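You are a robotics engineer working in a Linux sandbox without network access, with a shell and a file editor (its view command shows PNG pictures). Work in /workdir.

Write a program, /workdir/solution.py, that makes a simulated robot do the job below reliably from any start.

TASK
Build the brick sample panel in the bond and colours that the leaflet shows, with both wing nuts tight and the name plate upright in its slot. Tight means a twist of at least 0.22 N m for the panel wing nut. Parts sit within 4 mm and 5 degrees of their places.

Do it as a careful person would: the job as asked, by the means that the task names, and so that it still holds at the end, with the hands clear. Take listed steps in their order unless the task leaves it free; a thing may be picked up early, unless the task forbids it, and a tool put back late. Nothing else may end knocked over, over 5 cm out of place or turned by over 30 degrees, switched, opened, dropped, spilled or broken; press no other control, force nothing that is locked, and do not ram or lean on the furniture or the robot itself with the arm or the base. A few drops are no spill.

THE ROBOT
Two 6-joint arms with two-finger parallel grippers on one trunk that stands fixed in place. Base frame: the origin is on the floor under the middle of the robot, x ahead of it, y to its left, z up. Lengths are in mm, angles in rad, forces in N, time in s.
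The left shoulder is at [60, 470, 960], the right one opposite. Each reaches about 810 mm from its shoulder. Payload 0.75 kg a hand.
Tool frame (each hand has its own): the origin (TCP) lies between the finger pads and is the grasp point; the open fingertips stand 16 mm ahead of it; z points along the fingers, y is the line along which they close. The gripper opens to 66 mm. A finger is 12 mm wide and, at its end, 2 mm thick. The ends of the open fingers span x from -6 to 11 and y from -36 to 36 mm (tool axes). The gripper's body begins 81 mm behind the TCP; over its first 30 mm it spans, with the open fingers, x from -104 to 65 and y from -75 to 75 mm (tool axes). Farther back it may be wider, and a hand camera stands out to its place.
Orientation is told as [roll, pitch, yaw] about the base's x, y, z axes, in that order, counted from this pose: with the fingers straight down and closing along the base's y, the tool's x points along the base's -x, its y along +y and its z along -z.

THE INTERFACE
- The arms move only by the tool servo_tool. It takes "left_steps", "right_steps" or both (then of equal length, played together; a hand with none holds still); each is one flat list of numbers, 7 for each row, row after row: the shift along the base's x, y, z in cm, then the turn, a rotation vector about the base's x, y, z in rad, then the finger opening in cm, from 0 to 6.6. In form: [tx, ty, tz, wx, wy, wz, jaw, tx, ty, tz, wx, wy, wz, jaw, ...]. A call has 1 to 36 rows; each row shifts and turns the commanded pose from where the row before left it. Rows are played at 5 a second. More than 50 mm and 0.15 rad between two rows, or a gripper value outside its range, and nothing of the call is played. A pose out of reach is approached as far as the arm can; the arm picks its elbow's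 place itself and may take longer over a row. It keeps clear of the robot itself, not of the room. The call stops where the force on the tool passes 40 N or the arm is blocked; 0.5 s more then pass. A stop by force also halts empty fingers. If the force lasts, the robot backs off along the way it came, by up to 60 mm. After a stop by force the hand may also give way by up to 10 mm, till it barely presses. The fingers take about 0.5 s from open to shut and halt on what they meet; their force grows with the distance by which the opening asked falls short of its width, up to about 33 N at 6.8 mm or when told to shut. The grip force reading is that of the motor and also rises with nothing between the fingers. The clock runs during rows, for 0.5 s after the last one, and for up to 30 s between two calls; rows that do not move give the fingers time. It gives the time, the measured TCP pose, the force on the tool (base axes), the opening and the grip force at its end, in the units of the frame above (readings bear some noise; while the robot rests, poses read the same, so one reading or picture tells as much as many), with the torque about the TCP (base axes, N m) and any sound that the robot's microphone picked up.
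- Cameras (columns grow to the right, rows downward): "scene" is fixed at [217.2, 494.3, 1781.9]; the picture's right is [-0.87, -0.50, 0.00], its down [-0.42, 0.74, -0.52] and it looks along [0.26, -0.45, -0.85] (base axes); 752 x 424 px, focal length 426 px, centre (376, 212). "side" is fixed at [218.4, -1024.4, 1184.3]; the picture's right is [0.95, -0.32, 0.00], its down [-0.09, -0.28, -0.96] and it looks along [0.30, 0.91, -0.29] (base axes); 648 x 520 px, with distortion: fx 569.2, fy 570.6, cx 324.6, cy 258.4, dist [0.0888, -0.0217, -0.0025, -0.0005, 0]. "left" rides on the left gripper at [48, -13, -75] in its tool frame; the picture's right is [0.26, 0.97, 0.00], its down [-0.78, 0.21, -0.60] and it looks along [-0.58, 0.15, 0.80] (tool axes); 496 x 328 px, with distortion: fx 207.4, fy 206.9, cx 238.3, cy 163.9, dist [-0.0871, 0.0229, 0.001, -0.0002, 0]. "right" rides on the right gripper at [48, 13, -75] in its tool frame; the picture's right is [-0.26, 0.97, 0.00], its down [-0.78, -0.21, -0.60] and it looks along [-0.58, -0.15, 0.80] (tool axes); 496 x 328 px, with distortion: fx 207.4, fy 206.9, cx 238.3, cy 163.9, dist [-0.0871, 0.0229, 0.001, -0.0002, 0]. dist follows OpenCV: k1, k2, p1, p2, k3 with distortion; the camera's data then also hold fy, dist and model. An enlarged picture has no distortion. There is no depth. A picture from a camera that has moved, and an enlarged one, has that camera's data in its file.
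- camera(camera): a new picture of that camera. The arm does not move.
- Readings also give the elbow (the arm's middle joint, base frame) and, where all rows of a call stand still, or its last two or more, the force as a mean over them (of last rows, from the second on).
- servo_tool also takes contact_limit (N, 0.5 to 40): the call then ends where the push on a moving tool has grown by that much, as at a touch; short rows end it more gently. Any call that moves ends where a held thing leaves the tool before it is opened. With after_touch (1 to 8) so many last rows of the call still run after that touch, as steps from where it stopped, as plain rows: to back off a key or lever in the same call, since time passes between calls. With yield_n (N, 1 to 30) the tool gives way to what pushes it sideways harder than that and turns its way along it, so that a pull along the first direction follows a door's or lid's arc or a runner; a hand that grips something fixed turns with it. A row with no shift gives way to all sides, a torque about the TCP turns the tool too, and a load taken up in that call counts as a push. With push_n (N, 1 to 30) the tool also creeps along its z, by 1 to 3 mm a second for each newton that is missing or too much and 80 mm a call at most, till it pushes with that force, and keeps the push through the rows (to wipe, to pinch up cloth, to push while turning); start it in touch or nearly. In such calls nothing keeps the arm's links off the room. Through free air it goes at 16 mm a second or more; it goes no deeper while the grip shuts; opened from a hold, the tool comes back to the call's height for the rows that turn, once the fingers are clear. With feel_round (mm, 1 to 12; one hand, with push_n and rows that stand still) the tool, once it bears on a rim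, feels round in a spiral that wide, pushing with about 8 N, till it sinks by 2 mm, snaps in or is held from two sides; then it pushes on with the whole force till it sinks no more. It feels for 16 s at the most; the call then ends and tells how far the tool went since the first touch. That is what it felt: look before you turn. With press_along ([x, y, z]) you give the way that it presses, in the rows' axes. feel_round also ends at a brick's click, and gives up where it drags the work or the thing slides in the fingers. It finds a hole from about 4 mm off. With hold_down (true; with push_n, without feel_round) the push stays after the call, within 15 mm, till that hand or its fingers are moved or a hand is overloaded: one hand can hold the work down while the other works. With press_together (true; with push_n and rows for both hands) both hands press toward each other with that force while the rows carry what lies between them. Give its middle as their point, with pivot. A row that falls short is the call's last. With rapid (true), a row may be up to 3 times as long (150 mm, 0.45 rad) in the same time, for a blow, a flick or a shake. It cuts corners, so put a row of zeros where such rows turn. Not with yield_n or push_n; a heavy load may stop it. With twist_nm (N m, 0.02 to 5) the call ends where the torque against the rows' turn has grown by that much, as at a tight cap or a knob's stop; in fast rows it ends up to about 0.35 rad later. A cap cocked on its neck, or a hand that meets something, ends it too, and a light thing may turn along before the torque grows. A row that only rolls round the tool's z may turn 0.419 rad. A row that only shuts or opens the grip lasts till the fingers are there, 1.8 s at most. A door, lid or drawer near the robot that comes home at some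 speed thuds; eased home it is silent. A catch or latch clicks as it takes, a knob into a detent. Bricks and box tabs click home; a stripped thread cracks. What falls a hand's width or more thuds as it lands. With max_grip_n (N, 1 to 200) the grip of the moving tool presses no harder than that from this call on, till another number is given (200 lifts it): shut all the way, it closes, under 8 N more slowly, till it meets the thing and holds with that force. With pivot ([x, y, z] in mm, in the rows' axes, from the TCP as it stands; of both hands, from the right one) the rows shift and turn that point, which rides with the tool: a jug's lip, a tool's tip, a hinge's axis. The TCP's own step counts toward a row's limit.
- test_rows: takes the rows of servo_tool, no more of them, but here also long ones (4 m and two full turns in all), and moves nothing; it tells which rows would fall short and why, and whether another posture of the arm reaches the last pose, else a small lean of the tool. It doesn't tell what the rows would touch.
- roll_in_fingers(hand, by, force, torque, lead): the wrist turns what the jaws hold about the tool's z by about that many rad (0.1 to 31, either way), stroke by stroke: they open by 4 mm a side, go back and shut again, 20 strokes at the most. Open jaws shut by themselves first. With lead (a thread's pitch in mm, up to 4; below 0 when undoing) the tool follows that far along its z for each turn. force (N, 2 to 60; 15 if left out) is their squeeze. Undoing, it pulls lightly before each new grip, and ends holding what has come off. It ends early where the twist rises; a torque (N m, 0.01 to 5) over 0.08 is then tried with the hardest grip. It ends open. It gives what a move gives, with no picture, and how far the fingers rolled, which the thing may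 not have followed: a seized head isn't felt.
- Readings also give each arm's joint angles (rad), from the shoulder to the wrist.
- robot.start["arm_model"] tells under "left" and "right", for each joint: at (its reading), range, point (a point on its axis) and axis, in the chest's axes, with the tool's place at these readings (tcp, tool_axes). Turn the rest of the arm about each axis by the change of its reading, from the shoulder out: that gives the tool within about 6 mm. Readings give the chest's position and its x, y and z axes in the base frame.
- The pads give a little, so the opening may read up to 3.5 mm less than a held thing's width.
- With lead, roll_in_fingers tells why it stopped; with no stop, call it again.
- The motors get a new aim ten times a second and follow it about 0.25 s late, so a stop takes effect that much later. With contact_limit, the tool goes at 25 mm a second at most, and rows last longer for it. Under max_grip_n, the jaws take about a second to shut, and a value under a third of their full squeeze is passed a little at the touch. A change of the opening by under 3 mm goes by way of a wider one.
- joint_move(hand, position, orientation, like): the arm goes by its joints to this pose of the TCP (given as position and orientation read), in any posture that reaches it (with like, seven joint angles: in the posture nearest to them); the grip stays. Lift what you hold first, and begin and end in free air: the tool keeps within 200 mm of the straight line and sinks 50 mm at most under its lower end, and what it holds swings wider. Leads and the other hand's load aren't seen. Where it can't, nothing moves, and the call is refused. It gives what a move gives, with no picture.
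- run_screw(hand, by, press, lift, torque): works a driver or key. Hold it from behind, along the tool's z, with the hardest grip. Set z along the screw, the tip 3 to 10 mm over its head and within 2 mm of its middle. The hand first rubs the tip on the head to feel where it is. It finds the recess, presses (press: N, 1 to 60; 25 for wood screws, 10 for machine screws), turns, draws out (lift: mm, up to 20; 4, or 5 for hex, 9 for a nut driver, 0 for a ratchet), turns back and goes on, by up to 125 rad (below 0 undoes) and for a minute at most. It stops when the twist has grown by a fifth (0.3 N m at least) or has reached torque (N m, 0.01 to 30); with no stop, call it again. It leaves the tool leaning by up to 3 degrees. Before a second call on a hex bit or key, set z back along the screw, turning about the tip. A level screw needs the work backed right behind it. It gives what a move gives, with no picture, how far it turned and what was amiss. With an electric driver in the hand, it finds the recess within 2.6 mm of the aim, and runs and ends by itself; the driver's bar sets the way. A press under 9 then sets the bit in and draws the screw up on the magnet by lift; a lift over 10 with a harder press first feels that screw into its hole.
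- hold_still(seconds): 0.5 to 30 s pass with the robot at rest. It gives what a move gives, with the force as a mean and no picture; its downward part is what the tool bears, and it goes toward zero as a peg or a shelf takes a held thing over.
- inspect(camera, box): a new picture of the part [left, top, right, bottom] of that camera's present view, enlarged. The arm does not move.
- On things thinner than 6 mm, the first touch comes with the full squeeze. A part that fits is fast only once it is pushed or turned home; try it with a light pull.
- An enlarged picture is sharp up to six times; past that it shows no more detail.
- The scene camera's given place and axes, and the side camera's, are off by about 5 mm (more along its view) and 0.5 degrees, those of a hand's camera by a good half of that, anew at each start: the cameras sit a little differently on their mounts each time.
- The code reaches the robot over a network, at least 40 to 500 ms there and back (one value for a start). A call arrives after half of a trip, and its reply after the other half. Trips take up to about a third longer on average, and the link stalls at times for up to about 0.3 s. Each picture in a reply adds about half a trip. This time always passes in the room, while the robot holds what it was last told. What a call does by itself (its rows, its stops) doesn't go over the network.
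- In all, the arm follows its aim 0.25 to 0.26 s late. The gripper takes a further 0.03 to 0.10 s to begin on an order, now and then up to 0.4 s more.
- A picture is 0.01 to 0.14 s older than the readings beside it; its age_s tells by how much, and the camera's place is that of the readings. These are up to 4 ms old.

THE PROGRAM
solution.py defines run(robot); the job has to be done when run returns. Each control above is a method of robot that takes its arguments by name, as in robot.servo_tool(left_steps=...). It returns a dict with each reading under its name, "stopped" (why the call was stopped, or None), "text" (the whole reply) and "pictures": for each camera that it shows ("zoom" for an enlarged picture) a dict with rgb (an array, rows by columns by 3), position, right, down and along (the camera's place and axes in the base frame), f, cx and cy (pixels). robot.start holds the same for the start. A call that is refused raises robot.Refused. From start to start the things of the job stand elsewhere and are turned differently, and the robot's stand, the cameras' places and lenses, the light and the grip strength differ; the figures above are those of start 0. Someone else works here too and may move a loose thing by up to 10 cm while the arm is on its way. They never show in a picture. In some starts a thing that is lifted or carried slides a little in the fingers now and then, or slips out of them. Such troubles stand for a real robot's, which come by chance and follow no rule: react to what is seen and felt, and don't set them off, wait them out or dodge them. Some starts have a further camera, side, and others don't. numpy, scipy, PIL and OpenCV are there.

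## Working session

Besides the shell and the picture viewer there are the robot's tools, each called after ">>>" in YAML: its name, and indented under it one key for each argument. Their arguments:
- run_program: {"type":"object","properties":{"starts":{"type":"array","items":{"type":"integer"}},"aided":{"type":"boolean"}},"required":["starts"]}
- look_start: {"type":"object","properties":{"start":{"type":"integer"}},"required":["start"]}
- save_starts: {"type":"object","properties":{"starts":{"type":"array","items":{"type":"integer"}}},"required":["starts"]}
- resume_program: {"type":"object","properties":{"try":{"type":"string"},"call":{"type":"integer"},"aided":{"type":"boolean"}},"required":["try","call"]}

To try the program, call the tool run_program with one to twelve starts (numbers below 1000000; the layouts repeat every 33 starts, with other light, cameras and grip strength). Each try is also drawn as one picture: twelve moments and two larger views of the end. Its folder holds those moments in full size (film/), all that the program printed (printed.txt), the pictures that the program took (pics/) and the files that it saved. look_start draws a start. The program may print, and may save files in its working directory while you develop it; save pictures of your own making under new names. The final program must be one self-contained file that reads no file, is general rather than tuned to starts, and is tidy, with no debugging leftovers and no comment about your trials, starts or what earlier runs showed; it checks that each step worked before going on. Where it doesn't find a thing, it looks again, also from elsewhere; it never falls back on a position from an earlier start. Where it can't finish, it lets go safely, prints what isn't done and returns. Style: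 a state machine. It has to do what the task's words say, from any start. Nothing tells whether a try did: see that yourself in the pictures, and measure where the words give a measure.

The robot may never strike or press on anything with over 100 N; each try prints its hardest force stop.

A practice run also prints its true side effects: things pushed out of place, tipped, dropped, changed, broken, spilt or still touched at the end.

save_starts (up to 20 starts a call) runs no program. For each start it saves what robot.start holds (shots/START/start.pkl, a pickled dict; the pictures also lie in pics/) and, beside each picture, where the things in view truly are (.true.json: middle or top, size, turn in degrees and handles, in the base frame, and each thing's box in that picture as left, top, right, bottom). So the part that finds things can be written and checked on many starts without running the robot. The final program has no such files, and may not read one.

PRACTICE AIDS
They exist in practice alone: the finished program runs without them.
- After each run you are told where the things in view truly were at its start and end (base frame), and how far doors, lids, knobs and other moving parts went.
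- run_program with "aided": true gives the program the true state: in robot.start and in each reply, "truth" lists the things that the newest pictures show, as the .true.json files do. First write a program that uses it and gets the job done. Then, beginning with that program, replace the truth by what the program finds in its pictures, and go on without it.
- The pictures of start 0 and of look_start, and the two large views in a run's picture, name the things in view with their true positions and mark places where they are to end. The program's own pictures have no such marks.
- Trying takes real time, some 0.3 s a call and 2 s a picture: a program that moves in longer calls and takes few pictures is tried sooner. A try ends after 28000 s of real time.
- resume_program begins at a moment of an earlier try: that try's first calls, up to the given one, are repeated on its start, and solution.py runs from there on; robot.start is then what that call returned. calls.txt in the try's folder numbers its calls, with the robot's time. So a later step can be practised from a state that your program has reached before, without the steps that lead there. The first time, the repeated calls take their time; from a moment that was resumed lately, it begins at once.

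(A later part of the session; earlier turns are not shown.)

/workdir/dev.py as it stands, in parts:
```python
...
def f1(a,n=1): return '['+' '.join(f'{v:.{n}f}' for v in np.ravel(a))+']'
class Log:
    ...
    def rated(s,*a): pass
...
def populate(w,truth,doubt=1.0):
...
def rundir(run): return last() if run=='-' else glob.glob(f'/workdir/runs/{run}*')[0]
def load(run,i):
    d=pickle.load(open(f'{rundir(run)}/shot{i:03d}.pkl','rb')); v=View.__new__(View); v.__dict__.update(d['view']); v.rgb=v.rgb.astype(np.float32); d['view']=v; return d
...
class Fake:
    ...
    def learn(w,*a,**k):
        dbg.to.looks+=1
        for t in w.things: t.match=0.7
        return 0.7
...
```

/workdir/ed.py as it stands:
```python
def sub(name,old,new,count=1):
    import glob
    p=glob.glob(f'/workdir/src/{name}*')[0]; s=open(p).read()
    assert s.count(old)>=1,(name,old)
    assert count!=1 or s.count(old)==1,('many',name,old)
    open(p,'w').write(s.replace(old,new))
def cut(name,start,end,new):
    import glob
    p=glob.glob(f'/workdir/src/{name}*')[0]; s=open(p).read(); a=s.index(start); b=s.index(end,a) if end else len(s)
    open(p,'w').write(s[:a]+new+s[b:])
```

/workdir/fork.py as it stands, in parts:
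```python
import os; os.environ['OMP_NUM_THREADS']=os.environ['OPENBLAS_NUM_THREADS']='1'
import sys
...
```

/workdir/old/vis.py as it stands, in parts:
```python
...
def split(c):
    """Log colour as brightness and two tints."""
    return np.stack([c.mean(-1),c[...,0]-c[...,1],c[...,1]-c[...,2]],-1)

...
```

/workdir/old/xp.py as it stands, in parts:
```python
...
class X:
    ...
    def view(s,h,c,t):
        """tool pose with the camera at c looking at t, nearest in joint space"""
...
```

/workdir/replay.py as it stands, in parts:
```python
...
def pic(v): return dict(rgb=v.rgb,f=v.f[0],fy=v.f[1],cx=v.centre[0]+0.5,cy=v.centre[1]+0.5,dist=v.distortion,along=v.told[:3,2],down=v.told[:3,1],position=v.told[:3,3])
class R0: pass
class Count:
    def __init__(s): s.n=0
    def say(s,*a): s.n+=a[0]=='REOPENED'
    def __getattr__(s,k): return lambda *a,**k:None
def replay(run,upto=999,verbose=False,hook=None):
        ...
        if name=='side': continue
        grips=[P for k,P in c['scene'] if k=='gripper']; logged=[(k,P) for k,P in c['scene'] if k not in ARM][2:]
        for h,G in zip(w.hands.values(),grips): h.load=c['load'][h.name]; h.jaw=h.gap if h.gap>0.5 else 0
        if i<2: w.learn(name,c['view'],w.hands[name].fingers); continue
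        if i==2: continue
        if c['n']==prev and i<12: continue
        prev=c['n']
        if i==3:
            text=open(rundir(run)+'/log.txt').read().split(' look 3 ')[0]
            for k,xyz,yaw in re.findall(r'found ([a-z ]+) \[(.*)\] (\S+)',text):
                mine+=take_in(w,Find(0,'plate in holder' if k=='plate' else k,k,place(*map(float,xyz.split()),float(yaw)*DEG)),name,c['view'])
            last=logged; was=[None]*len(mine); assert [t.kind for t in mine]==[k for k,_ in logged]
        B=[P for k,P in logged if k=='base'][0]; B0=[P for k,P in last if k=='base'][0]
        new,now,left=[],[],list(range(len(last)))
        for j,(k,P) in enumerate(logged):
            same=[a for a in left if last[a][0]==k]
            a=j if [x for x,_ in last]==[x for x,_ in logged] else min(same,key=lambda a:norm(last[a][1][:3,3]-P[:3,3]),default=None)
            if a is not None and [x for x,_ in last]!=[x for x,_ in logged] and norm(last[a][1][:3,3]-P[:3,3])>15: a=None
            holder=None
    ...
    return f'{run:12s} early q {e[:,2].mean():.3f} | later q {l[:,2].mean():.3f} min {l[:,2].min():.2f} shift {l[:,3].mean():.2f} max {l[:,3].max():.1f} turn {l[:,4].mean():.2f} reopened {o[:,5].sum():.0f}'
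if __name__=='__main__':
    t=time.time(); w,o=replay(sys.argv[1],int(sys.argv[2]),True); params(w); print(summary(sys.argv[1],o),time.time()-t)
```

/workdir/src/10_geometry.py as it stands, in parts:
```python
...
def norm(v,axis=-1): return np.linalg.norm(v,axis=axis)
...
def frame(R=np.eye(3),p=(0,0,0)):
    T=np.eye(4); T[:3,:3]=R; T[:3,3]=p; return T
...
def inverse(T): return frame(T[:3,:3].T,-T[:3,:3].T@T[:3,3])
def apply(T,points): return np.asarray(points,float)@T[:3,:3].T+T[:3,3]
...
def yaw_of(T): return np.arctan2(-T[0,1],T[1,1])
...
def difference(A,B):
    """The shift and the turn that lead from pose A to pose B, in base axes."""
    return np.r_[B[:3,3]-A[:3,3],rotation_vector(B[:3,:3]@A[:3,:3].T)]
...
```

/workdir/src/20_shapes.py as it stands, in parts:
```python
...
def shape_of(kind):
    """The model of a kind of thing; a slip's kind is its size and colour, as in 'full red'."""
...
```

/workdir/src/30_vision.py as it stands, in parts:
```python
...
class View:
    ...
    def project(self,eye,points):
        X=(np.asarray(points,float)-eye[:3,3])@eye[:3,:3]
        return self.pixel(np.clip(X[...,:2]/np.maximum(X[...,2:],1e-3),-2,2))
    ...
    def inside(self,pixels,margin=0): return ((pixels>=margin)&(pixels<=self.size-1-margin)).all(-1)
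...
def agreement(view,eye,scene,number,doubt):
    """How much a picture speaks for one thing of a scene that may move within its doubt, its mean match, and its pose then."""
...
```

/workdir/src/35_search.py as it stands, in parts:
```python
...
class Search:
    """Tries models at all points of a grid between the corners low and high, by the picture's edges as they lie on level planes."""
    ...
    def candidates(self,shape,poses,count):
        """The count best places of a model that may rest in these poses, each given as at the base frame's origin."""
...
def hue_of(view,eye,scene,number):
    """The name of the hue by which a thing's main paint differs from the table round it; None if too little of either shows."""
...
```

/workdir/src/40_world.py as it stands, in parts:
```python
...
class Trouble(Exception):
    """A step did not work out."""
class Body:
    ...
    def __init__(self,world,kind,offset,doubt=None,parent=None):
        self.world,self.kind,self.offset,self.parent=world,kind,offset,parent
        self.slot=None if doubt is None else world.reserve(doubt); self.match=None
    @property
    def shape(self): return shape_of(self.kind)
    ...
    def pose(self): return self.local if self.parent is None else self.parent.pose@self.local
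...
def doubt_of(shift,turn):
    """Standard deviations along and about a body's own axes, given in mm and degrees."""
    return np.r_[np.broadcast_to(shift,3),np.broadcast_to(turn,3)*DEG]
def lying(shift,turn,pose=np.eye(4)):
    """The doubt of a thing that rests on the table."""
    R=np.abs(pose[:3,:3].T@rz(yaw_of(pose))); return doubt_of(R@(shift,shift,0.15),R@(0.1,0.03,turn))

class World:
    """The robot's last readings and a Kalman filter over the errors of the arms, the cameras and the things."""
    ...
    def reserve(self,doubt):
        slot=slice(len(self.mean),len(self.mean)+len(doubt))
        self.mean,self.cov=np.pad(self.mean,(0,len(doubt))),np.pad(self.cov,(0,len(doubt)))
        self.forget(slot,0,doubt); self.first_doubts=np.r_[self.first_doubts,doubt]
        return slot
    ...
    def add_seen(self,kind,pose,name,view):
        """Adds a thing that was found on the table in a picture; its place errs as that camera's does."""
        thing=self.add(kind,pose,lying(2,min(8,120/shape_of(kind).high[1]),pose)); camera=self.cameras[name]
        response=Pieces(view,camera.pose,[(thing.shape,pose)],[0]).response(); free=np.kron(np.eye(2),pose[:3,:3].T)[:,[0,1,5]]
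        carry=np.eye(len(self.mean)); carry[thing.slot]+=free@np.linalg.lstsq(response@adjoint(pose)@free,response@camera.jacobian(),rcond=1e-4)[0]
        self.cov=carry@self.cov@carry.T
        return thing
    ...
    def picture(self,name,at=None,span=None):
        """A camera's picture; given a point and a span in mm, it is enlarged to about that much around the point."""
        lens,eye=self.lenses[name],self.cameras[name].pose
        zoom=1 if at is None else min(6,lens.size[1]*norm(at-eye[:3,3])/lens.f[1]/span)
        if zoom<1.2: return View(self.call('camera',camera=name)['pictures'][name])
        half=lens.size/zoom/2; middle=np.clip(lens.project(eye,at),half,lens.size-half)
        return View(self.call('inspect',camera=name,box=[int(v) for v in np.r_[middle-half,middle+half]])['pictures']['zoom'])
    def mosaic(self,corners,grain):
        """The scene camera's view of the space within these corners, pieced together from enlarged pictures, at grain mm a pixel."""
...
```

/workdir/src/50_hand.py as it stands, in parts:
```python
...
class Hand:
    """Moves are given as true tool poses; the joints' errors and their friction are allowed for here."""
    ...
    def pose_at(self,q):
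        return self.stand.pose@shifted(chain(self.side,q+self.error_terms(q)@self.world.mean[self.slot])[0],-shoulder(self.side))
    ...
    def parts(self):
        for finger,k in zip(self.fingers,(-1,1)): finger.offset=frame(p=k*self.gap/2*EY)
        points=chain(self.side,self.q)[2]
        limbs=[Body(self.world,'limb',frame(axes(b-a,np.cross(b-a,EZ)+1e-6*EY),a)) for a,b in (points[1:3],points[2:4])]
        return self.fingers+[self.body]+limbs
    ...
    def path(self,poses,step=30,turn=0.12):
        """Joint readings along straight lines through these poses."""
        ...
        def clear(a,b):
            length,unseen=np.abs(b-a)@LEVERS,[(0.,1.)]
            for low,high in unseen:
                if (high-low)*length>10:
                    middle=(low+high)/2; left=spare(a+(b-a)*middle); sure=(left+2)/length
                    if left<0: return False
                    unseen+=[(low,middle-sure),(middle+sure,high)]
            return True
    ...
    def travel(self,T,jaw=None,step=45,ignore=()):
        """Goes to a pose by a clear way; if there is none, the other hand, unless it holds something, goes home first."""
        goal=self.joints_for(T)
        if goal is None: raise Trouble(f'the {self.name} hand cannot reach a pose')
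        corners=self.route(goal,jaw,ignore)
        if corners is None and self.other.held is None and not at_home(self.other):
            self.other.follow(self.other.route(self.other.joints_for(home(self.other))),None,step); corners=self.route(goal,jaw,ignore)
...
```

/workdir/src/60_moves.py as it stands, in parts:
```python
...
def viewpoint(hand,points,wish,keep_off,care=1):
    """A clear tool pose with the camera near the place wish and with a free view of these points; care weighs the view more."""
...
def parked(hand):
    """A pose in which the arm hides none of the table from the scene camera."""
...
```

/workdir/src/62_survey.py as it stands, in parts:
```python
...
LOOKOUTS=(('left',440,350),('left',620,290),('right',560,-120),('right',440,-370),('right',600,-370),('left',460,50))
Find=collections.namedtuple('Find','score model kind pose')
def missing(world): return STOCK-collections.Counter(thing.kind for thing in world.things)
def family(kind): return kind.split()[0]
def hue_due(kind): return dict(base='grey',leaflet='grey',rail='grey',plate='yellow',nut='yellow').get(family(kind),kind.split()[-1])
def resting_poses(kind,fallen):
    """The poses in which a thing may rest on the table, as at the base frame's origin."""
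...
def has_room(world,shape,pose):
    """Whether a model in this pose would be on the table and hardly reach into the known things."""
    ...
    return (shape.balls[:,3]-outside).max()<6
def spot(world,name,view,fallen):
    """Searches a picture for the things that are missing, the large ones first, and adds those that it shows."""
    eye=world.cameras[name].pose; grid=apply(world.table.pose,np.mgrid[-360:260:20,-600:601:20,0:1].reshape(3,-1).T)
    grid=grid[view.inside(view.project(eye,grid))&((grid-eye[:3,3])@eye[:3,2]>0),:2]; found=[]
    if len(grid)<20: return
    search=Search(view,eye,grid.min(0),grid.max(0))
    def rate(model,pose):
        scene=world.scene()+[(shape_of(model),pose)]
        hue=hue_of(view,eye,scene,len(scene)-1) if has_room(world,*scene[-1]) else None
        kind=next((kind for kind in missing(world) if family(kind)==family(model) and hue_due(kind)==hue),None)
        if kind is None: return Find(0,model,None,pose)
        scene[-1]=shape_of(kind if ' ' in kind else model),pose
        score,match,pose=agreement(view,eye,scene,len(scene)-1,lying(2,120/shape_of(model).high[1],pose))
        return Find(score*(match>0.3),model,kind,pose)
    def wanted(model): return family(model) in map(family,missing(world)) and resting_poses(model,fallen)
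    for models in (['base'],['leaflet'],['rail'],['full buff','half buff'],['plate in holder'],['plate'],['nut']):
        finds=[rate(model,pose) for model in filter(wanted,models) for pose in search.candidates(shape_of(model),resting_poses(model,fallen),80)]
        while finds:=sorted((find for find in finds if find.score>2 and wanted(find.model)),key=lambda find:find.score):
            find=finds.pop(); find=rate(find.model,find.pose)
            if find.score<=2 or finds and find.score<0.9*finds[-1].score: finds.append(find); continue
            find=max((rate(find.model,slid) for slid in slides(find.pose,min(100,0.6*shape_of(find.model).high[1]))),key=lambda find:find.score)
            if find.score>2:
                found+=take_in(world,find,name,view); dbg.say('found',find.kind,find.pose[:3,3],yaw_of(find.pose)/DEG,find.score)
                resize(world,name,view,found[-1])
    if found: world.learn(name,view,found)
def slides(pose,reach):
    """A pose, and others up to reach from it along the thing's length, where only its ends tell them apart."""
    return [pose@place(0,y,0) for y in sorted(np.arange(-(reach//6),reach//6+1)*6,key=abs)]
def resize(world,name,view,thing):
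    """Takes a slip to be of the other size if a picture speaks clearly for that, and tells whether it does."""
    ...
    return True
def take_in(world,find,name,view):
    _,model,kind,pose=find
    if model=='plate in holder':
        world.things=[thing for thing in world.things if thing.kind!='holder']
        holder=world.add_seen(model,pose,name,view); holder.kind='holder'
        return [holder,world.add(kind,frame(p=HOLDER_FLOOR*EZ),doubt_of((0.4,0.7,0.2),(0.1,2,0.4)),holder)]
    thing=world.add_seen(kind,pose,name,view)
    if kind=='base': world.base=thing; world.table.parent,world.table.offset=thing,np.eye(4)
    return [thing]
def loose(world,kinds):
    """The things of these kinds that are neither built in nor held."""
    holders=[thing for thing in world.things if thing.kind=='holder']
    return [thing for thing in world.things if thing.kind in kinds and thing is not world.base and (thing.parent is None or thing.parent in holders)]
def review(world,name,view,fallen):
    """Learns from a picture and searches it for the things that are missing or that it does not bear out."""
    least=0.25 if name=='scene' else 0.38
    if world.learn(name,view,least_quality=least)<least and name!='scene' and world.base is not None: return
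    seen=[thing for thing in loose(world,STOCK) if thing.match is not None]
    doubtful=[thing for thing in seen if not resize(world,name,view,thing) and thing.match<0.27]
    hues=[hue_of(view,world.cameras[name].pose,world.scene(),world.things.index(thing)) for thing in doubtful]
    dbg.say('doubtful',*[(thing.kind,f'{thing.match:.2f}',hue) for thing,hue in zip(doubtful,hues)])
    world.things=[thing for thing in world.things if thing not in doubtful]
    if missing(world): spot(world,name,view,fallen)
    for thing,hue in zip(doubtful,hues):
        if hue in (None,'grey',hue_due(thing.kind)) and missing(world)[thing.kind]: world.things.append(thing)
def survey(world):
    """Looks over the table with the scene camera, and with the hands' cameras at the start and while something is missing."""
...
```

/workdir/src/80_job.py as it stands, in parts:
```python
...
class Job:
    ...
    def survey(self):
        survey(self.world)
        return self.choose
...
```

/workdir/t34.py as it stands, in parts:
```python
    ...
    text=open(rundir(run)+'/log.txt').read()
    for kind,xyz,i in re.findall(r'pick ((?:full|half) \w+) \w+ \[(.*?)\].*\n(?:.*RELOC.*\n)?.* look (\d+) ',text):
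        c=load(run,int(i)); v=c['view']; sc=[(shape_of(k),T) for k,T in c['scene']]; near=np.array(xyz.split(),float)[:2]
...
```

```bash
cd /workdir && grep -n "survey(\|review(\|spot(\|take_in\|loose(" src/*.py | grep -v "^src/62" | cut -c1-150; python3 - <<'E'
from ed import *
cut('62','def spot(','def slides(','')
cut('62','def take_in(','def loose(','')
cut('62','def review(',None,'''
class Sight:
    """A picture of a survey, with the arms as they stood when it was taken."""
    def __init__(self,world,name,view):
        self.name,self.view,self.camera,self.hand=name,view,world.cameras[name],world.hands.get(name)
        self.q=self.hand and self.hand.q
        self.arms=[(part.shape,inverse(self.eye())@part.pose) for hand in world.hands.values() for part in hand.parts()]
    def eye(self): return self.hand.pose_at(self.q)@self.camera.local if self.hand else self.camera.pose
    def of(self,things):
        """The picture, its camera's pose and its scene, in which these things come first."""
        eye=self.eye()
        return self.view,eye,things+[(shape,eye@pose) for shape,pose in self.arms]

class Survey:
    """Looks over the table with the scene camera, and then with the hands' cameras till two pictures vouch for each thing.
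    A thing that is in doubt has to win its place again, against all that the newest picture suggests."""
    def __init__(self,world): self.world,self.sights,self.doubted,self.first=world,[],[],world.base not in world.things
    def run(self):
        world,lookouts=self.world,list(LOOKOUTS)
        for name in ('right','left'): world.hands[name].travel(parked(world.hands[name]),0)
        self.review('scene',world.mosaic(list(itertools.product((310,830),(-570,530),(TABLE_Z,TABLE_Z+60))),1.3))
        while lookouts and (self.first or missing(world) or self.unsure()):
            if not self.first: lookouts.sort(key=self.remoteness)
            name,x,y=lookouts.pop(0); hand=world.hands[name]; points=[[x+dx,y+dy,TABLE_Z+30] for dx in (-130,0,130) for dy in (-130,0,130)]
            hand.travel(viewpoint(hand,points,[min(x-110,420),0.9*y,1150],[],4),0); self.review(name,world.picture(name))
        for thing in self.doubted:
            if missing(world)[thing.kind] and has_room(world,thing.shape,thing.pose) and self.weigh(thing.kind,thing.pose)[0]>-1: world.things.append(thing); dbg.say('KEPT',thing.kind,thing.pose[:3,3])
        dbg.say('missing',dict(missing(world)),[thing.kind for thing in self.unsure()])
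        if world.base not in world.things: raise Trouble("the panel's base is not found")
    def unsure(self): return [thing for thing in self.world.things if thing.votes<2 and (self.first or thing in loose(self.world,STOCK))]
    def remoteness(self,lookout): return min((math.dist(lookout[1:],thing.pose[:2,3]) for thing in self.unsure()+self.doubted),default=0)
    def review(self,name,view):
        """Learns from a picture, and searches it for the things that are missing or in doubt."""
        world,least=self.world,0.25 if name=='scene' else 0.38
        if world.learn(name,view,least_quality=least)<least and name!='scene' and world.base is not None: return
        self.sights.append(Sight(world,name,view))
        for thing in loose(world,STOCK):
            if thing.match is not None and (resize(world,name,view,thing) or thing.match<0.27): thing.votes=0; dbg.say('doubtful',thing.kind,thing.pose[:3,3],thing.match)
        self.doubted[:0]=self.unsure(); world.things=[thing for thing in world.things if thing not in self.doubted]
        search=search_in(world,name,view) if missing(world) else None
        found=[thing for models in MODELS for thing in self.spot(models,search)]
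        if found: world.learn(name,view,found)
    def wanted(self,model): return family(model) in map(family,missing(self.world)) and resting_poses(model,not self.first)
    def spot(self,models,search):
        """Fills the gaps in the stock with the likeliest places of these models, and yields the things that are new."""
        finds=[]
        for model in filter(self.wanted,models):
            poses=search.candidates(shape_of(model),self.wanted(model),80) if search else []
            poses=[find.pose for pose in poses if (find:=self.rate(model,pose,-1)).score>0]
            poses+=[(thing.parent or thing).pose for thing in self.doubted if family(thing.kind)==family(model)]
            finds+=[self.rate(model,pose) for pose in poses]
        while finds:=sorted((find for find in finds if find.score>2 and self.wanted(find.model)),key=lambda find:find.score):
            find=finds.pop(); find=self.rate(find.model,find.pose)
            if find.score<=2 or finds and find.score<0.9*finds[-1].score: finds.append(find); continue
            poses=slides(find.pose,min(72,shape_of(find.model).high[1]))
            yield from self.take_in(max(find,*(self.rate(model,pose) for model in filter(self.wanted,models) for pose in poses),key=lambda find:find.score))
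    def scenes(self,model,pose,since):
        things=[(shape_of(model),pose)]+[(thing.shape,thing.pose) for thing in self.world.things]
        return [sight.of(things) for sight in self.sights[since:]]
    def weigh(self,model,pose,since=0):
        """How much the pictures speak for a model near a pose, in all and one by one."""
        verdicts=[agreement(*scene,0,lying(2.5,120/shape_of(model).high[1],pose)) for scene in self.scenes(model,pose,since)]
        return sum(score for score,_,_ in verdicts),verdicts
    def rate(self,model,pose,since=0):
        """The missing thing that a model near a pose would be; a picture speaks for it only if it shows the right hue."""
        hues=[hue_of(*scene,0) for scene in self.scenes(model,pose,since)] if has_room(self.world,shape_of(model),pose) else []
        kinds=[kind for kind in missing(self.world) if family(kind)==family(model) and hue_due(kind) in hues]
        if not kinds: return Find(0,0,model,None,pose)
        kind=max(kinds,key=lambda kind:hues.count(hue_due(kind))); verdicts=self.weigh(kind if ' ' in kind else model,pose,since)[1]
        scores=[score if hue==hue_due(kind) else min(score,0) for (score,_,_),hue in zip(verdicts,hues)]
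        votes=sum(score>1.5 and match>0.3 for score,(_,match,_) in zip(scores,verdicts)); dbg.rated(kind,pose,verdicts,hues)
        return Find(sum(scores)*(votes>0),votes,model,kind,verdicts[np.argmax(scores)][2])
    def take_in(self,find):
        """Adds a find to the known things, as the doubted thing that it bears out or else as new things, which are returned."""
        world,sight,(_,votes,model,kind,pose)=self.world,self.sights[-1],find
        for thing in self.doubted:
            if thing.kind==kind and norm(difference((thing.parent or thing).pose,pose)*np.repeat([1,thing.shape.high[1]],3))<7:
                self.doubted.remove(thing); world.things.append(thing); thing.votes=votes; dbg.say('again',kind,pose[:3,3],yaw_of(pose)/DEG,find.score,votes)
                return []
        things=[world.add_seen(kind if ' ' in kind else model,pose,sight.name,sight.view)]; dbg.say('found',kind,pose[:3,3],yaw_of(pose)/DEG,find.score,votes)
        if model=='plate in holder':
            world.things=[thing for thing in world.things if thing.kind!='holder']; things[0].kind='holder'
            things.append(world.add(kind,frame(p=HOLDER_FLOOR*EZ),doubt_of((0.4,0.7,0.2),(0.1,2,0.4)),things[0]))
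        if model=='base': world.base=world.table.parent=things[0]; world.table.offset=np.eye(4)
        things[-1].votes=votes
        return things
''')
sub('62',"'score model kind pose')","'score votes model kind pose')\nMODELS=(['base'],['leaflet'],['rail'],['full buff','half buff'],['plate in holder'],['plate'],['nut'])")
sub('62','def slides(','''def search_in(world,name,view):
    """A search of as much of the table as a picture shows, or None if that is next to nothing."""
    eye=world.cameras[name].pose; grid=apply(world.table.pose,np.mgrid[-360:200:20,-600:601:20,0:1].reshape(3,-1).T)
    grid=grid[view.inside(view.project(eye,grid))&((grid-eye[:3,3])@eye[:3,2]>0),:2]
    return Search(view,eye,grid.min(0),grid.max(0)) if len(grid)>=20 else None
def slides(''')
sub('40',"self.slot=None if doubt is None else world.reserve(doubt); self.match=None","self.slot=None if doubt is None else world.reserve(doubt); self.match,self.votes=None,np.inf")
sub('80',"survey(self.world)","Survey(self.world).run()")
E
cat > t32.py <<'E'
"""survey replay on logged pictures"""
import os; os.environ['OMP_NUM_THREADS']='1'
from replay import *
import multiprocessing as mp
def truth_things(truth):
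    out=[]
    class W:
        table=R0()
        def add(s,k,T,d,parent=None): out.append((k,T if parent is None else parent@T)); return out[-1][1]
    populate(W(),truth); return out
def one(run):
    out=[]; fin={}
    class Q:
        def say(s,*a):
            if a[0] in ('found','RESIZED','REOPENED','again','KEPT','missing','doubtful'): out.append(' '.join(str(f1(x[:2],0) if isinstance(x,np.ndarray) else round(x,1+(abs(x)<1)) if isinstance(x,float) else x) for x in a))
        def __getattr__(s,k): return lambda *a,**k:None
    dbg.to=Q(); text=open(rundir(run)+'/log.txt').read().split(' missing ')[0]; ids=[int(x) for x in re.findall(r' look (\d+) ',text)]
    first=[load(run,i) for i in range(3)]; r=R0(); r.start=dict(first[0]['r'],pictures={c['cam']:pic(c['view']) for c in first}); w=World(r); prev=0; t0=time.time(); shots=[]
    for i in ids:
        c=load(run,i)
        if i<2 or c['n']!=prev: shots.append(c)
        prev=c['n']
    def nxt(*a,**k):
        c=shots.pop(0); w.readings=dict(c['r'],time=len(shots)); out.append(f"-- {c['cam']}")
        for h in w.hands.values(): h.jaw=h.gap if h.gap>0.5 else 0
        return c['view']
    for _ in range(2): name=shots[0]['cam']; w.learn(name,nxt(),w.hands[name].fingers)
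    out.clear(); lib.LOOKOUTS=[(c['cam'],0,0) for c in shots[1:]]; w.mosaic=w.picture=nxt; Hand.travel=lambda *a:None; lib.viewpoint=lambda *a:None
    s=Survey(w); s.run(); out.append(f'{time.time()-t0:.0f}s n={len(w.mean)}'); brief=out[-2:]
    got=[(t.kind,t.pose) for t in w.things]; pickle.dump(got,open(f'/tmp/sv_{run}.pkl','wb')); truth=first[2]['truth'] if not os.path.exists(rundir(run)+'/truth0.pkl') else pickle.load(open(rundir(run)+'/truth0.pkl','rb'))
    weak=[]
    for t in [t for t in w.things if t.kind in STOCK]:
        i=w.things.index(t); w.things.remove(t); f=s.rate('plate in holder' if t.kind=='plate' else t.kind,(t.parent or t).pose); w.things.insert(i,t); weak.append((round(float(f.score),1),int(f.votes),t.kind))
    brief.append(str(sorted(weak)[:3]))
    if truth:
        for k,T in truth_things(truth):
            d=min([norm(P[:2,3]-T[:2,3]) for kk,P in got if kk==k],default=999)
            if d>(30 if k=='leaflet' else 12): brief.append(f'WRONG {k} {f1(T[:2,3],0)} {d:.0f}')
    open(f'/tmp/sv_{run}.txt','w').write(' | '.join(out).replace('| --','\n--')+'\n')
    return run,brief
if __name__=='__main__':
    runs=[os.path.basename(d) for a in sys.argv[1:] for d in sorted(glob.glob(f'runs/{a}*'))]
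    for run,out in mp.Pool(2).imap(one,runs): print(run,' | '.join(out),flush=True)
E
python3 t32.py 057_start106 057_start134; cat /tmp/sv_057_start106.txt
```

```text
src/68_step.py:8:        things=loose(self.world,[self.kind])
src/80_job.py:29:    def survey(self):
src/80_job.py:30:        survey(self.world)
src/80_job.py:37:    def review(self):
057_start106 missing {} [] | 59s n=214 | [(8.7, 2, 'half buff'), (8.9, 2, 'nut'), (11.4, 3, 'half buff')] | WRONG full brown [486 353] 15
057_start134 missing {} [] | 70s n=190 | [(15.3, 3, 'nut'), (16.4, 3, 'half buff'), (19.0, 3, 'half buff')]
-- scene | found leaflet [647 -306] -3.6 24.8 1 | found rail [353 -2] -0.16 29.0 1 | found full brown [336 350] 8.1 21.4 1 | found full red [428 328] -3.1 12.3 1 | found full buff [334 -412] 1.1 9.0 1 | found full brown [414 -421] -7.6 6.0 1 | found full brown [776 540] -91.0 5.7 1 | found half red [588 291] -5.6 3.5 1 | found plate [629 316] 1.2 6.1 1 | found nut [562 443] -12.3 5.7 1 
-- left | found base [617 -13] 0.22 16.5 1 | again leaflet [649 -303] -3.6 25.4 1 | again rail [356 2] -0.29 28.9 1 | found rail [515 -3] 0.08 7.9 1 | again full red [432 334] -3.3 32.7 2 | again full brown [340 356] 8.1 29.5 2 | found full brown [481 362] -1.8 18.8 2 | again half red [593 297] -5.7 9.3 2 | again full buff [337 -409] 0.71 9.1 1 | found half red [537 301] 1.6 9.6 2 | again full brown [416 -418] -7.6 5.9 1 | again plate [633 320] 1.1 10.5 2 | again nut [567 449] -12.9 8.8 2 
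-- left | again base [619 -12] 0.35 35.2 2 | again leaflet [650 -303] -3.7 25.1 1 | again rail [357 3] -0.33 28.9 1 | again rail [516 -3] 0.05 24.1 2 | again full buff [337 -408] 0.69 9.1 1 | again full brown [417 -417] -7.7 6.0 1 | found half buff [557 301] 0.47 3.1 1 
-- right | again leaflet [649 -302] -3.7 32.9 2 | found rail [456 -23] 0.07 54.4 3 | again rail [357 4] -0.32 51.2 2 | found rail [405 -5] -0.38 55.2 3 | found full buff [430 33] -0.16 10.0 1 | again full brown [416 -416] -7.6 7.2 1 | found half buff [557 314] 0.58 3.3 1 
-- right | again full buff [338 -406] 0.69 16.1 2 | found full brown [479 -386] -4.1 14.8 2 | again full brown [418 -415] -7.7 19.8 2 | found half buff [582 -336] -0.53 4.3 1 | again half buff [558 314] 0.53 3.3 1 | found nut [532 -421] -8.0 9.1 2 
-- right | again half buff [585 -334] -0.67 8.6 2 | found half buff [540 -312] 1.3 9.4 2 
-- left | missing {} [] | 59s n=214
```

```bash
cd /workdir && python3 t32.py 057_start13 057_start14 056_start11 056_start103
```

```text
057_start132 missing {} [] | 72s n=190 | [(5.2, 1, 'plate'), (9.0, 2, 'half buff'), (10.8, 2, 'half buff')]
057_start133 missing {} [] | 65s n=190 | [(10.6, 2, 'half buff'), (11.1, 2, 'half buff'), (16.8, 3, 'nut')]
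057_start134 missing {} [] | 66s n=190 | [(15.3, 3, 'nut'), (16.4, 3, 'half buff'), (19.0, 3, 'half buff')]
057_start135 missing {} ['half buff'] | 59s n=202 | [(6.0, 1, 'half buff'), (7.1, 2, 'nut'), (9.4, 2, 'half buff')]
Still running in the background as job /tmp/bash_jobs.1000/77cd0fe6d530 (pid 2567).
```

```bash
cd /workdir && sed -n 66,116p runs/056_start103/log.txt | grep -v "^  " | cut -c1-230; cat src/72_rails.py;  sed -n 175,252p runs/056_start103/log.txt | grep -v "^  " | grep -v " look " | cut -c1-200
```

```text
#26 94s lean [30.0 30.0 4.0]
#32 104s look 10 right q0.64 n356 x2.2 hand[1.4 -1.6 -1.9][-0.2 0.2 -0.3] full brown[-2.6 0.5 -1.2][-0.0 0.5 0.5] m0.72
#33 104s look 11 left q0.66 n286 x2.5 hand[0.6 -0.7 0.5][0.1 -0.3 -0.1] full brown[0.6 -2.9 0.6][-0.2 0.1 -0.5] m0.80
#33 104s hover full brown est [655.1 38.4 855.1] yaw 0.4 tilt 29.7 | true [657 40 855] 0.0 30
#33 104s lean [30.0 30.0 8.0]
#37 108s look 12 right q0.59 n230 x2.2 hand[0.3 0.3 0.8][0.1 -0.1 0.0] full brown[0.4 0.8 -1.8][0.3 -0.3 -0.1] m0.63
#38 108s REOPENED left 0.56 0.64
#38 108s look 13 left q0.64 n208 x2.1 hand[1.5 1.0 0.7][-0.1 -0.2 0.3] full brown[2.1 1.7 0.2][-0.1 -0.2 0.3] m0.62
#38 108s low full brown est [656.8 37.7 794.4] yaw 0.3 tilt 30.8 | true [660 39 791] 1.0 31
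#38 108s edge [-4.7 -5.7 -105.7 97.2 11.0 10.4]
#39 112s landed [-10.2 -10.0 -102.1 100.9 4.0 1.8] 0 4 11
#40 113s landed [-9.6 -9.5 -102.1 100.9 2.7 1.0] 0 6 11.0
#41 114s landed [-8.5 -8.3 -102.6 100.4 3.3 1.1] 0 8 11.0
#42 116s landed [-6.6 -7.6 -103.0 100.0 4.8 1.6] 0 10 11.0
#43 117s landed [-5.9 -7.1 -103.0 99.9 5.0 1.6] 0 12 11.8
#44 119s landed [-6.7 -7.2 -103.7 99.2 5.9 1.3] 0 14 12.6
#45 121s landed [-6.2 -6.9 -103.7 99.3 4.5 0.1] 0 16 13.4
#46 122s TROUBLE ne 17, in run
lib.Trouble: the full brown slip does not go into the channel

#46 122s STATE recover the full brown slip 1 of course 1
#48 131s TEXT ['stopped in row 25 (left hand): the force on the tool passed its limit at 40 N (the readings are from after the stop); the commanded pose is now the measured one']
#50 132s relieved left [478.5 45.4 860.3] q [0.60 1.10 0.56 0.64 1.54 2.18] F [9.3 -6.7 -4.6] M [0.14 0.01 -0.06] gap 19.8 33.1
#50 132s [0.6 1.1 0.5 0.6 1.5 2.2] 12.21
#50 132s STATE choose the full brown slip 1 of course 1
#50 132s STATE fit the full brown slip 1 of course 1
#50 132s lean [30.0 30.0 8.0]
#55 140s look 14 right q0.66 n369 x1.7 hand[-0.0 -0.0 0.2][-0.0 -0.0 0.0] full brown[1.3 -0.5 -2.4][0.9 -0.5 0.1] m0.76
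#56 140s look 15 left q0.64 n292 x1.7 hand[-0.2 -0.5 0.3][-0.1 0.0 -0.0] full brown[-0.4 -0.4 0.1][0.1 0.4 0.2] m0.71
#56 140s hover full brown est [660.3 32.6 858.9] yaw 0.3 tilt 30.6 | true [663 35 858] 0.0 31
#56 140s lean [30.0 30.0 8.0]
#60 145s look 16 right q0.64 n242 x2.0 hand[-0.2 0.2 -0.6][-0.1 0.0 0.0] full brown[0.1 1.1 -1.8][0.2 -0.0 -0.0] m0.78
#61 145s look 17 left q0.68 n220 x2.7 hand[-0.5 -0.1 -0.3][0.1 0.1 -0.1] full brown[-0.6 -0.3 -0.1][-0.1 -0.1 -0.1] m0.77
#61 145s low full brown est [655.1 39.5 792.7] yaw 0.1 tilt 29.9 | true [657 41 791] 0.0 30
#61 145s edge [-7.0 -7.3 -104.2 98.8 9.7 8.4]
#62 148s landed [-10.7 -10.0 -101.8 101.2 1.8 -0.0] 0 4 11
#65 153s STATE check the full brown slip 1 of course 1
#66 153s look 18 right q0.64 n310 x2.4 hand[0.2 0.2 1.1][0.1 -0.1 -0.0]
#67 153s look 19 left q0.65 n289 x2.4 hand[0.2 0.7 -0.1][-0.1 0.1 0.2]
#67 153s fitted full brown est [667.6 42.0 782.8] yaw 0.4 tilt 0.8 | true [670 43 782] 0.0 0
#67 153s rel [0.1 -0.1 0.3] [-0.1 -0.7 0.3] 0.84
# Threading a rail. One hand lifts it from the table, the other takes it over from the front, with
# a level tool, sets one hole after the other on its rod and lets it down.
RAIL_HEIGHT=WEB+2*LIP
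HOLES=np.array([[0,ROD_Y,LIP],[0,-ROD_Y,LIP]])
ROD_TIPS=np.array([[0,ROD_Y,ROD_TOP],[0,-ROD_Y,ROD_TOP]])
def rail_grips(hand,places):
    """Grips from above, at these distances from the middle toward the hand's side."""
    return [top_grip(RAIL_HEIGHT,RAIL_HEIGHT-1-5.4*np.sin(tilt),-hand.side*tilt,-hand.side*camera_side,along*hand.side)
        for along in places for tilt in np.array([30,40,45,20,10])*DEG for camera_side in (1,-1)]
def draw_near(giver,rail,grips):
    """Draws a rail over the table, by a fingertip in its channel, till the giver can pick it up in one of the grips."""
    world=giver.world; planes=world.obstacles([rail,world.table])
    def moved(distance): return rail.pose@place(-distance,0,0)
    def at(x,z): return tool_with(pointing(0.7*azimuth_to(hand,rail.pose[:3,3]),lean),[TIP_X1,0,TIP_Z],apply(rail.pose,[x,0,LIP+WEB+z]))
    free=itertools.takewhile(lambda distance:is_free(planes,rail,moved(distance),5),range(30,171,15))
    distance=next((distance for distance in free if rated_grips(giver,rail,moved(distance-20),grips)),None)
    if distance is None: return
    for hand,lean in itertools.product((giver,giver.other),np.arange(25,51,5)*DEG):
        if hand.room_at([at(3,40),at(3,3),at(-9-distance,3),at(-distance,40)],0,[rail],berth=BERTH)>3: break
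    else: return
    make_room(hand,[at(3,40),at(-distance,40)]); hand.travel(at(3,40),0); confirm(hand,rail); hand.settle(at(3,12),tolerance=1.5,tries=2); dbg.say('pick','DRAW',hand.name,distance,lean/DEG)
    hand.move(at(3,-3),at(-9-distance,-3),at(-6-distance,0),step=12,touch=True); dbg.state(hand,'drawn'); hand.move(at(-distance,40),step=15)
    poses=[moved(part) for part in np.arange(distance,-4,-5)]; rail.put(poses[0],lying(2,1))
    views={hand.name:world.picture(hand.name),'scene':world.picture('scene',middle_of(rail),RAIL_LENGTH)}
    world.locate(rail,poses,lying(3,2),views); dbg.true(rail,'drawn')
def front_grip(hand,depth):
    return tool_with(pointing(-20*DEG*hand.side,np.pi/2,hand.side*np.pi/2),FINGERTIP,np.array([depth-RAIL_WIDTH/2,-2*hand.side,RAIL_HEIGHT/2]))
def over_rods(base,offsets):
    """A rail's pose when its left and right holes lie at these offsets from the rods' tips."""
    left,right=ROD_TIPS+offsets; y=unit(left-right)
    return base.pose@tool_with(axes(EZ-y*y[2],y),HOLES[0],left)
def hole_offsets(base,rail): return apply(inverse(base.pose)@rail.pose,HOLES)-ROD_TIPS
def stirring(attempt):
    """Level shifts along a spiral out and back, wider at each attempt, that help a hole down the tip of its rod."""
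    parts=np.linspace(0,1,19)[1:] if attempt else []
    return [(1.5+0.5*attempt)*np.sin(np.pi*part)*rz(6*np.pi*part+attempt)[0] for part in parts]
def thread(hand,seat,deep):
    """Puts the held rail on the rods, the far hole first, and lets it drop on its seat; deep tells of a grip over its whole width."""
    world,rail,watcher=hand.world,hand.held,hand.other; far=int(hand.side>0); tips=apply(world.base.pose,ROD_TIPS)
    def offsets(at_far,at_near): return np.outer(np.roll([at_far,at_near],far),EZ)
    def at(offsets): return over_rods(world.base,offsets)@inverse(held)
    def look(both):
        world.look(watcher.name,tips[far],130)
        if both: world.look('scene',tips[1-far],150)
        dbg.say('holes',hole_offsets(world.base,rail))
    held=rail.local; lowest=(inverse(world.base.pose)@seat())[2,3]+LIP-ROD_TOP+(40 if deep else 13)
    watch(watcher,tips,tips[far]+[-150,70*watcher.side,70],room_needed(hand,[hand.pose]+[shifted(at(offsets(10,24)),[x,0,0]) for x in (0,-60,-120)]))
    hand.travel(at(offsets(25,39))); rail.loosen(pad_doubt(inverse(held),1.5,1))
    for _ in range(2):
        look(True); held=rail.local; hand.settle(at(offsets(6,20)),apply(held,HOLES),0.8,3)
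    for hole,aim in ((far,offsets(-7,9)),(1-far,np.maximum(offsets(-12,-9),lowest))):
        free=np.array([[1,1,0],[1,1,0]]) if hole==far else np.outer(np.arange(2)==hole,EX)
        for attempt in range(6):
            hand.move(at(aim),*(at(aim+free*shift) for shift in stirring(attempt)),step=4,turn=0.02,touch=True)
            rail.loosen(doubt_of(0.3,(1,0.4,0.2))); look(hole!=far); seen=hole_offsets(world.base,rail)[hole]
            if seen[2]<-3.5: break
            aim=aim-0.5*free*seen-(aim[:,2].mean()>max(lowest,-12))*offsets(2,4)
        else: raise Trouble('a hole of the rail does not go on its rod')
    hand.move(at(offsets(lowest,lowest)),step=12,touch=True); dbg.state(hand,'low'); dbg.true(rail)
    let_go(hand,seat(),doubt_of((1,1,3),(0.6,2,0.2)),world.base); hand.send([hand.aim]*4,np.linspace(18,52 if deep else 19,4))
    here=shifted(hand.pose,-10*deep*EZ); hand.move(back(here,28),back(here,50),step=7,touch=True)

class RailStep(Step):
    def __init__(self,world,course,slips):
        super().__init__(world,'rail',f'the rail on course {course+1}'); self.below=slips
        self.z,self.deep=course_floor(course)+SLIP_HEIGHT-LIP,course<len(COURSES)-1
    def seat(self): return self.world.base.pose@place(0,0,self.z)
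    def focus(self): return self.seat()[:3,3],RAIL_LENGTH
    def fetch(self):
        self.hand=self.world.hands['right' if self.seat()[1,3]<0 else 'left']; giver=self.hand.other
        rail,grips=min(self.stock(),key=lambda rail:rail.pose[0,3]),rail_grips(giver,[40])
        for _ in range(2):
            if not rated_grips(giver,rail,rail.pose,grips): draw_near(giver,rail,grips)
        self.part=fetch(giver,[rail],grips,lambda hand:rail_grips(hand,[0,25,50,70]))
        hand_over(giver,place(480,20*self.hand.side,960),front_grip(self.hand,RAIL_WIDTH+2 if self.deep else 11))
    def fit(self): thread(self.hand,self.seat,self.deep)
#125 235s taken rail est [476.1 -21.1 968.2] yaw -0.6 tilt 1.2 | true [477 -21 968] -1.0 1
#125 235s STATE fit the rail on course 1
#131 247s REOPENED scene 0.43 0.5
#131 247s holes [1.9 2.6 24.5 3.5 2.8 37.4]
#136 251s holes [1.2 -0.4 7.2 0.4 -0.1 21.5]
#141 256s holes [2.4 -1.6 -6.6 -0.2 -1.4 6.6]
#144 258s holes [2.5 -0.4 -15.4 -1.5 -0.1 -0.2]
#147 264s holes [3.3 -0.6 -14.4 1.3 -0.4 -0.0]
#150 270s holes [3.4 -0.4 -22.2 1.2 0.1 0.0]
#153 276s holes [2.2 -1.7 -26.9 -1.5 -0.8 0.0]
#156 282s holes [1.4 -0.8 -20.1 -3.1 -0.3 -0.5]
#159 287s holes [1.8 -0.7 -12.9 -1.4 -0.5 -0.5]
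#159 287s TROUBLE 0_job.py", line 17, in run
lib.Trouble: a hole of the rail does not go on its rod

#159 287s STATE recover the rail on course 1
#159 287s STATE choose the rail on course 1
#159 287s STATE fit the rail on course 1
#166 295s holes [0.8 0.4 31.5 1.0 0.5 40.8]
#171 299s holes [1.4 -1.5 6.3 -0.5 -1.2 22.8]
#176 305s holes [2.2 -1.6 -5.5 0.2 -1.4 5.9]
#179 306s holes [1.7 -1.5 -16.9 -1.9 -1.2 -0.1]
#182 312s holes [2.9 -0.3 -6.6 -0.5 -0.2 0.0]
#185 319s holes [2.8 -0.9 -18.6 -0.5 -0.5 0.2]
#188 324s holes [1.3 -1.3 -24.9 -1.7 -0.6 0.1]
#191 330s holes [1.7 -1.0 -21.3 -1.5 -0.4 -0.2]
#194 336s holes [2.6 -1.0 -13.8 1.7 -1.0 -12.2]
#195 341s low right [667.1 -59.4 853.1] q [0.68 1.11 1.07 -2.58 0.63 1.18] F [-5.4 -3.8 1.6] M [0.03 0.13 0.02] gap 12.6 32.8
#195 341s  rail est [670.2 -60.0 852.8] yaw -0.2 tilt 1.3 | true [670 -60 852] 0.0 1
#197 346s STATE check the rail on course 1
#199 346s fitted rail est [669.7 -59.8 813.6] yaw -0.0 tilt 0.7 | true [670 -61 814] 0.0 0
```

```bash
cd /workdir; cat /tmp/bash_jobs.1000/77cd0fe6d530/stdout; ps aux | grep t32 | head; ls -la /tmp/sv_*.txt; which py-spy; cat > t39.py <<'E'
import re,glob
import numpy as np
for d in sorted(glob.glob('runs/05[0-6]*')):
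    txt=open(d+'/log.txt').read(); o=[]
    for part in txt.split('STATE fit the rail')[1:]:
        H=[np.array(x.split(),float) for x in re.findall(r'holes \[(.*)\]',part.split('STATE')[0])]
        if len(H)<3: continue
        far=0 if H[0][2]<H[0][5] else 1; s=''; on=False
        for h in H[2:]:
            f,n=h[3*far:3*far+3],h[3-3*far:6-3*far]
            if not on: on=f[2]<-3.5; s+='F' if on else 'f'
            else: s+=' N' if n[2]<-3.5 else f' ({f[2]:.0f},{n[0]:.1f})'
        o.append(s)
    print(d[5:],' | '.join(o))
E
python3 t39.py
```

```text
057_start132 missing {} [] | 72s n=190 | [(5.2, 1, 'plate'), (9.0, 2, 'half buff'), (10.8, 2, 'half buff')]
057_start133 missing {} [] | 65s n=190 | [(10.6, 2, 'half buff'), (11.1, 2, 'half buff'), (16.8, 3, 'nut')]
057_start134 missing {} [] | 66s n=190 | [(15.3, 3, 'nut'), (16.4, 3, 'half buff'), (19.0, 3, 'half buff')]
057_start135 missing {} ['half buff'] | 59s n=202 | [(6.0, 1, 'half buff'), (7.1, 2, 'nut'), (9.4, 2, 'half buff')]
agent     2627  0.0  0.0   4320  2660 ?        S    12:57   0:00 grep t32
-rw-r--r-- 1 agent agent 2386 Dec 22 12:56 /tmp/sv_056_start103.txt
-rw-r--r-- 1 agent agent 2488 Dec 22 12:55 /tmp/sv_056_start111.txt
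-rw-r--r-- 1 agent agent 2359 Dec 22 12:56 /tmp/sv_056_start115.txt
-rw-r--r-- 1 agent agent 1804 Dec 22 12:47 /tmp/sv_057_start106.txt
-rw-r--r-- 1 agent agent 2741 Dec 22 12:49 /tmp/sv_057_start132.txt
-rw-r--r-- 1 agent agent 2459 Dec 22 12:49 /tmp/sv_057_start133.txt
-rw-r--r-- 1 agent agent 2603 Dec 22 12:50 /tmp/sv_057_start134.txt
-rw-r--r-- 1 agent agent 1801 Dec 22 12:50 /tmp/sv_057_start135.txt
-rw-r--r-- 1 agent agent 2340 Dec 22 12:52 /tmp/sv_057_start137.txt
-rw-r--r-- 1 agent agent 2466 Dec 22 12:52 /tmp/sv_057_start138.txt
-rw-r--r-- 1 agent agent 2304 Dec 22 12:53 /tmp/sv_057_start140.txt
-rw-r--r-- 1 agent agent 2519 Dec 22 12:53 /tmp/sv_057_start141.txt
-rw-r--r-- 1 agent agent 2426 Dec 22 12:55 /tmp/sv_057_start143.txt
050_start20 F N | F N
051_start21 F N | fffffF (-18,-3.2) N | F N | ffffff | ffffff | F N
052_start22 fF (-16,-1.9) N | F N | F N | F N
053_start23 ffF (-28,-5.9) N | F (-10,0.4) N | F (-25,-1.3) N | F N
054_start24 F N | F N | F N | F N
054_start25 F N | F N | fF N | fF N
054_start26 
054_start27 fF N
055_start26 
055_start34 
056_start103 F (-15,-1.5) (-14,1.3) (-22,1.2) (-27,-1.5) (-20,-3.1) (-13,-1.4) | F (-17,-1.9) (-7,-0.5) (-19,-0.5) (-25,-1.7) (-21,-1.5) N | fF N | F (-19,-2.0) N | F (-16,-1.7) (-4,0.1) (-2,1.2) N
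056_start106 ffF N
056_start111 F N | F N | fF N | fF (-12,-2.0) N
056_start115 F N | F N | F N | F Nwhich: no py-spy in (/usr/local/sbin:/usr/local/bin:/usr/sbin:/usr/bin:/sbin:/bin)
```

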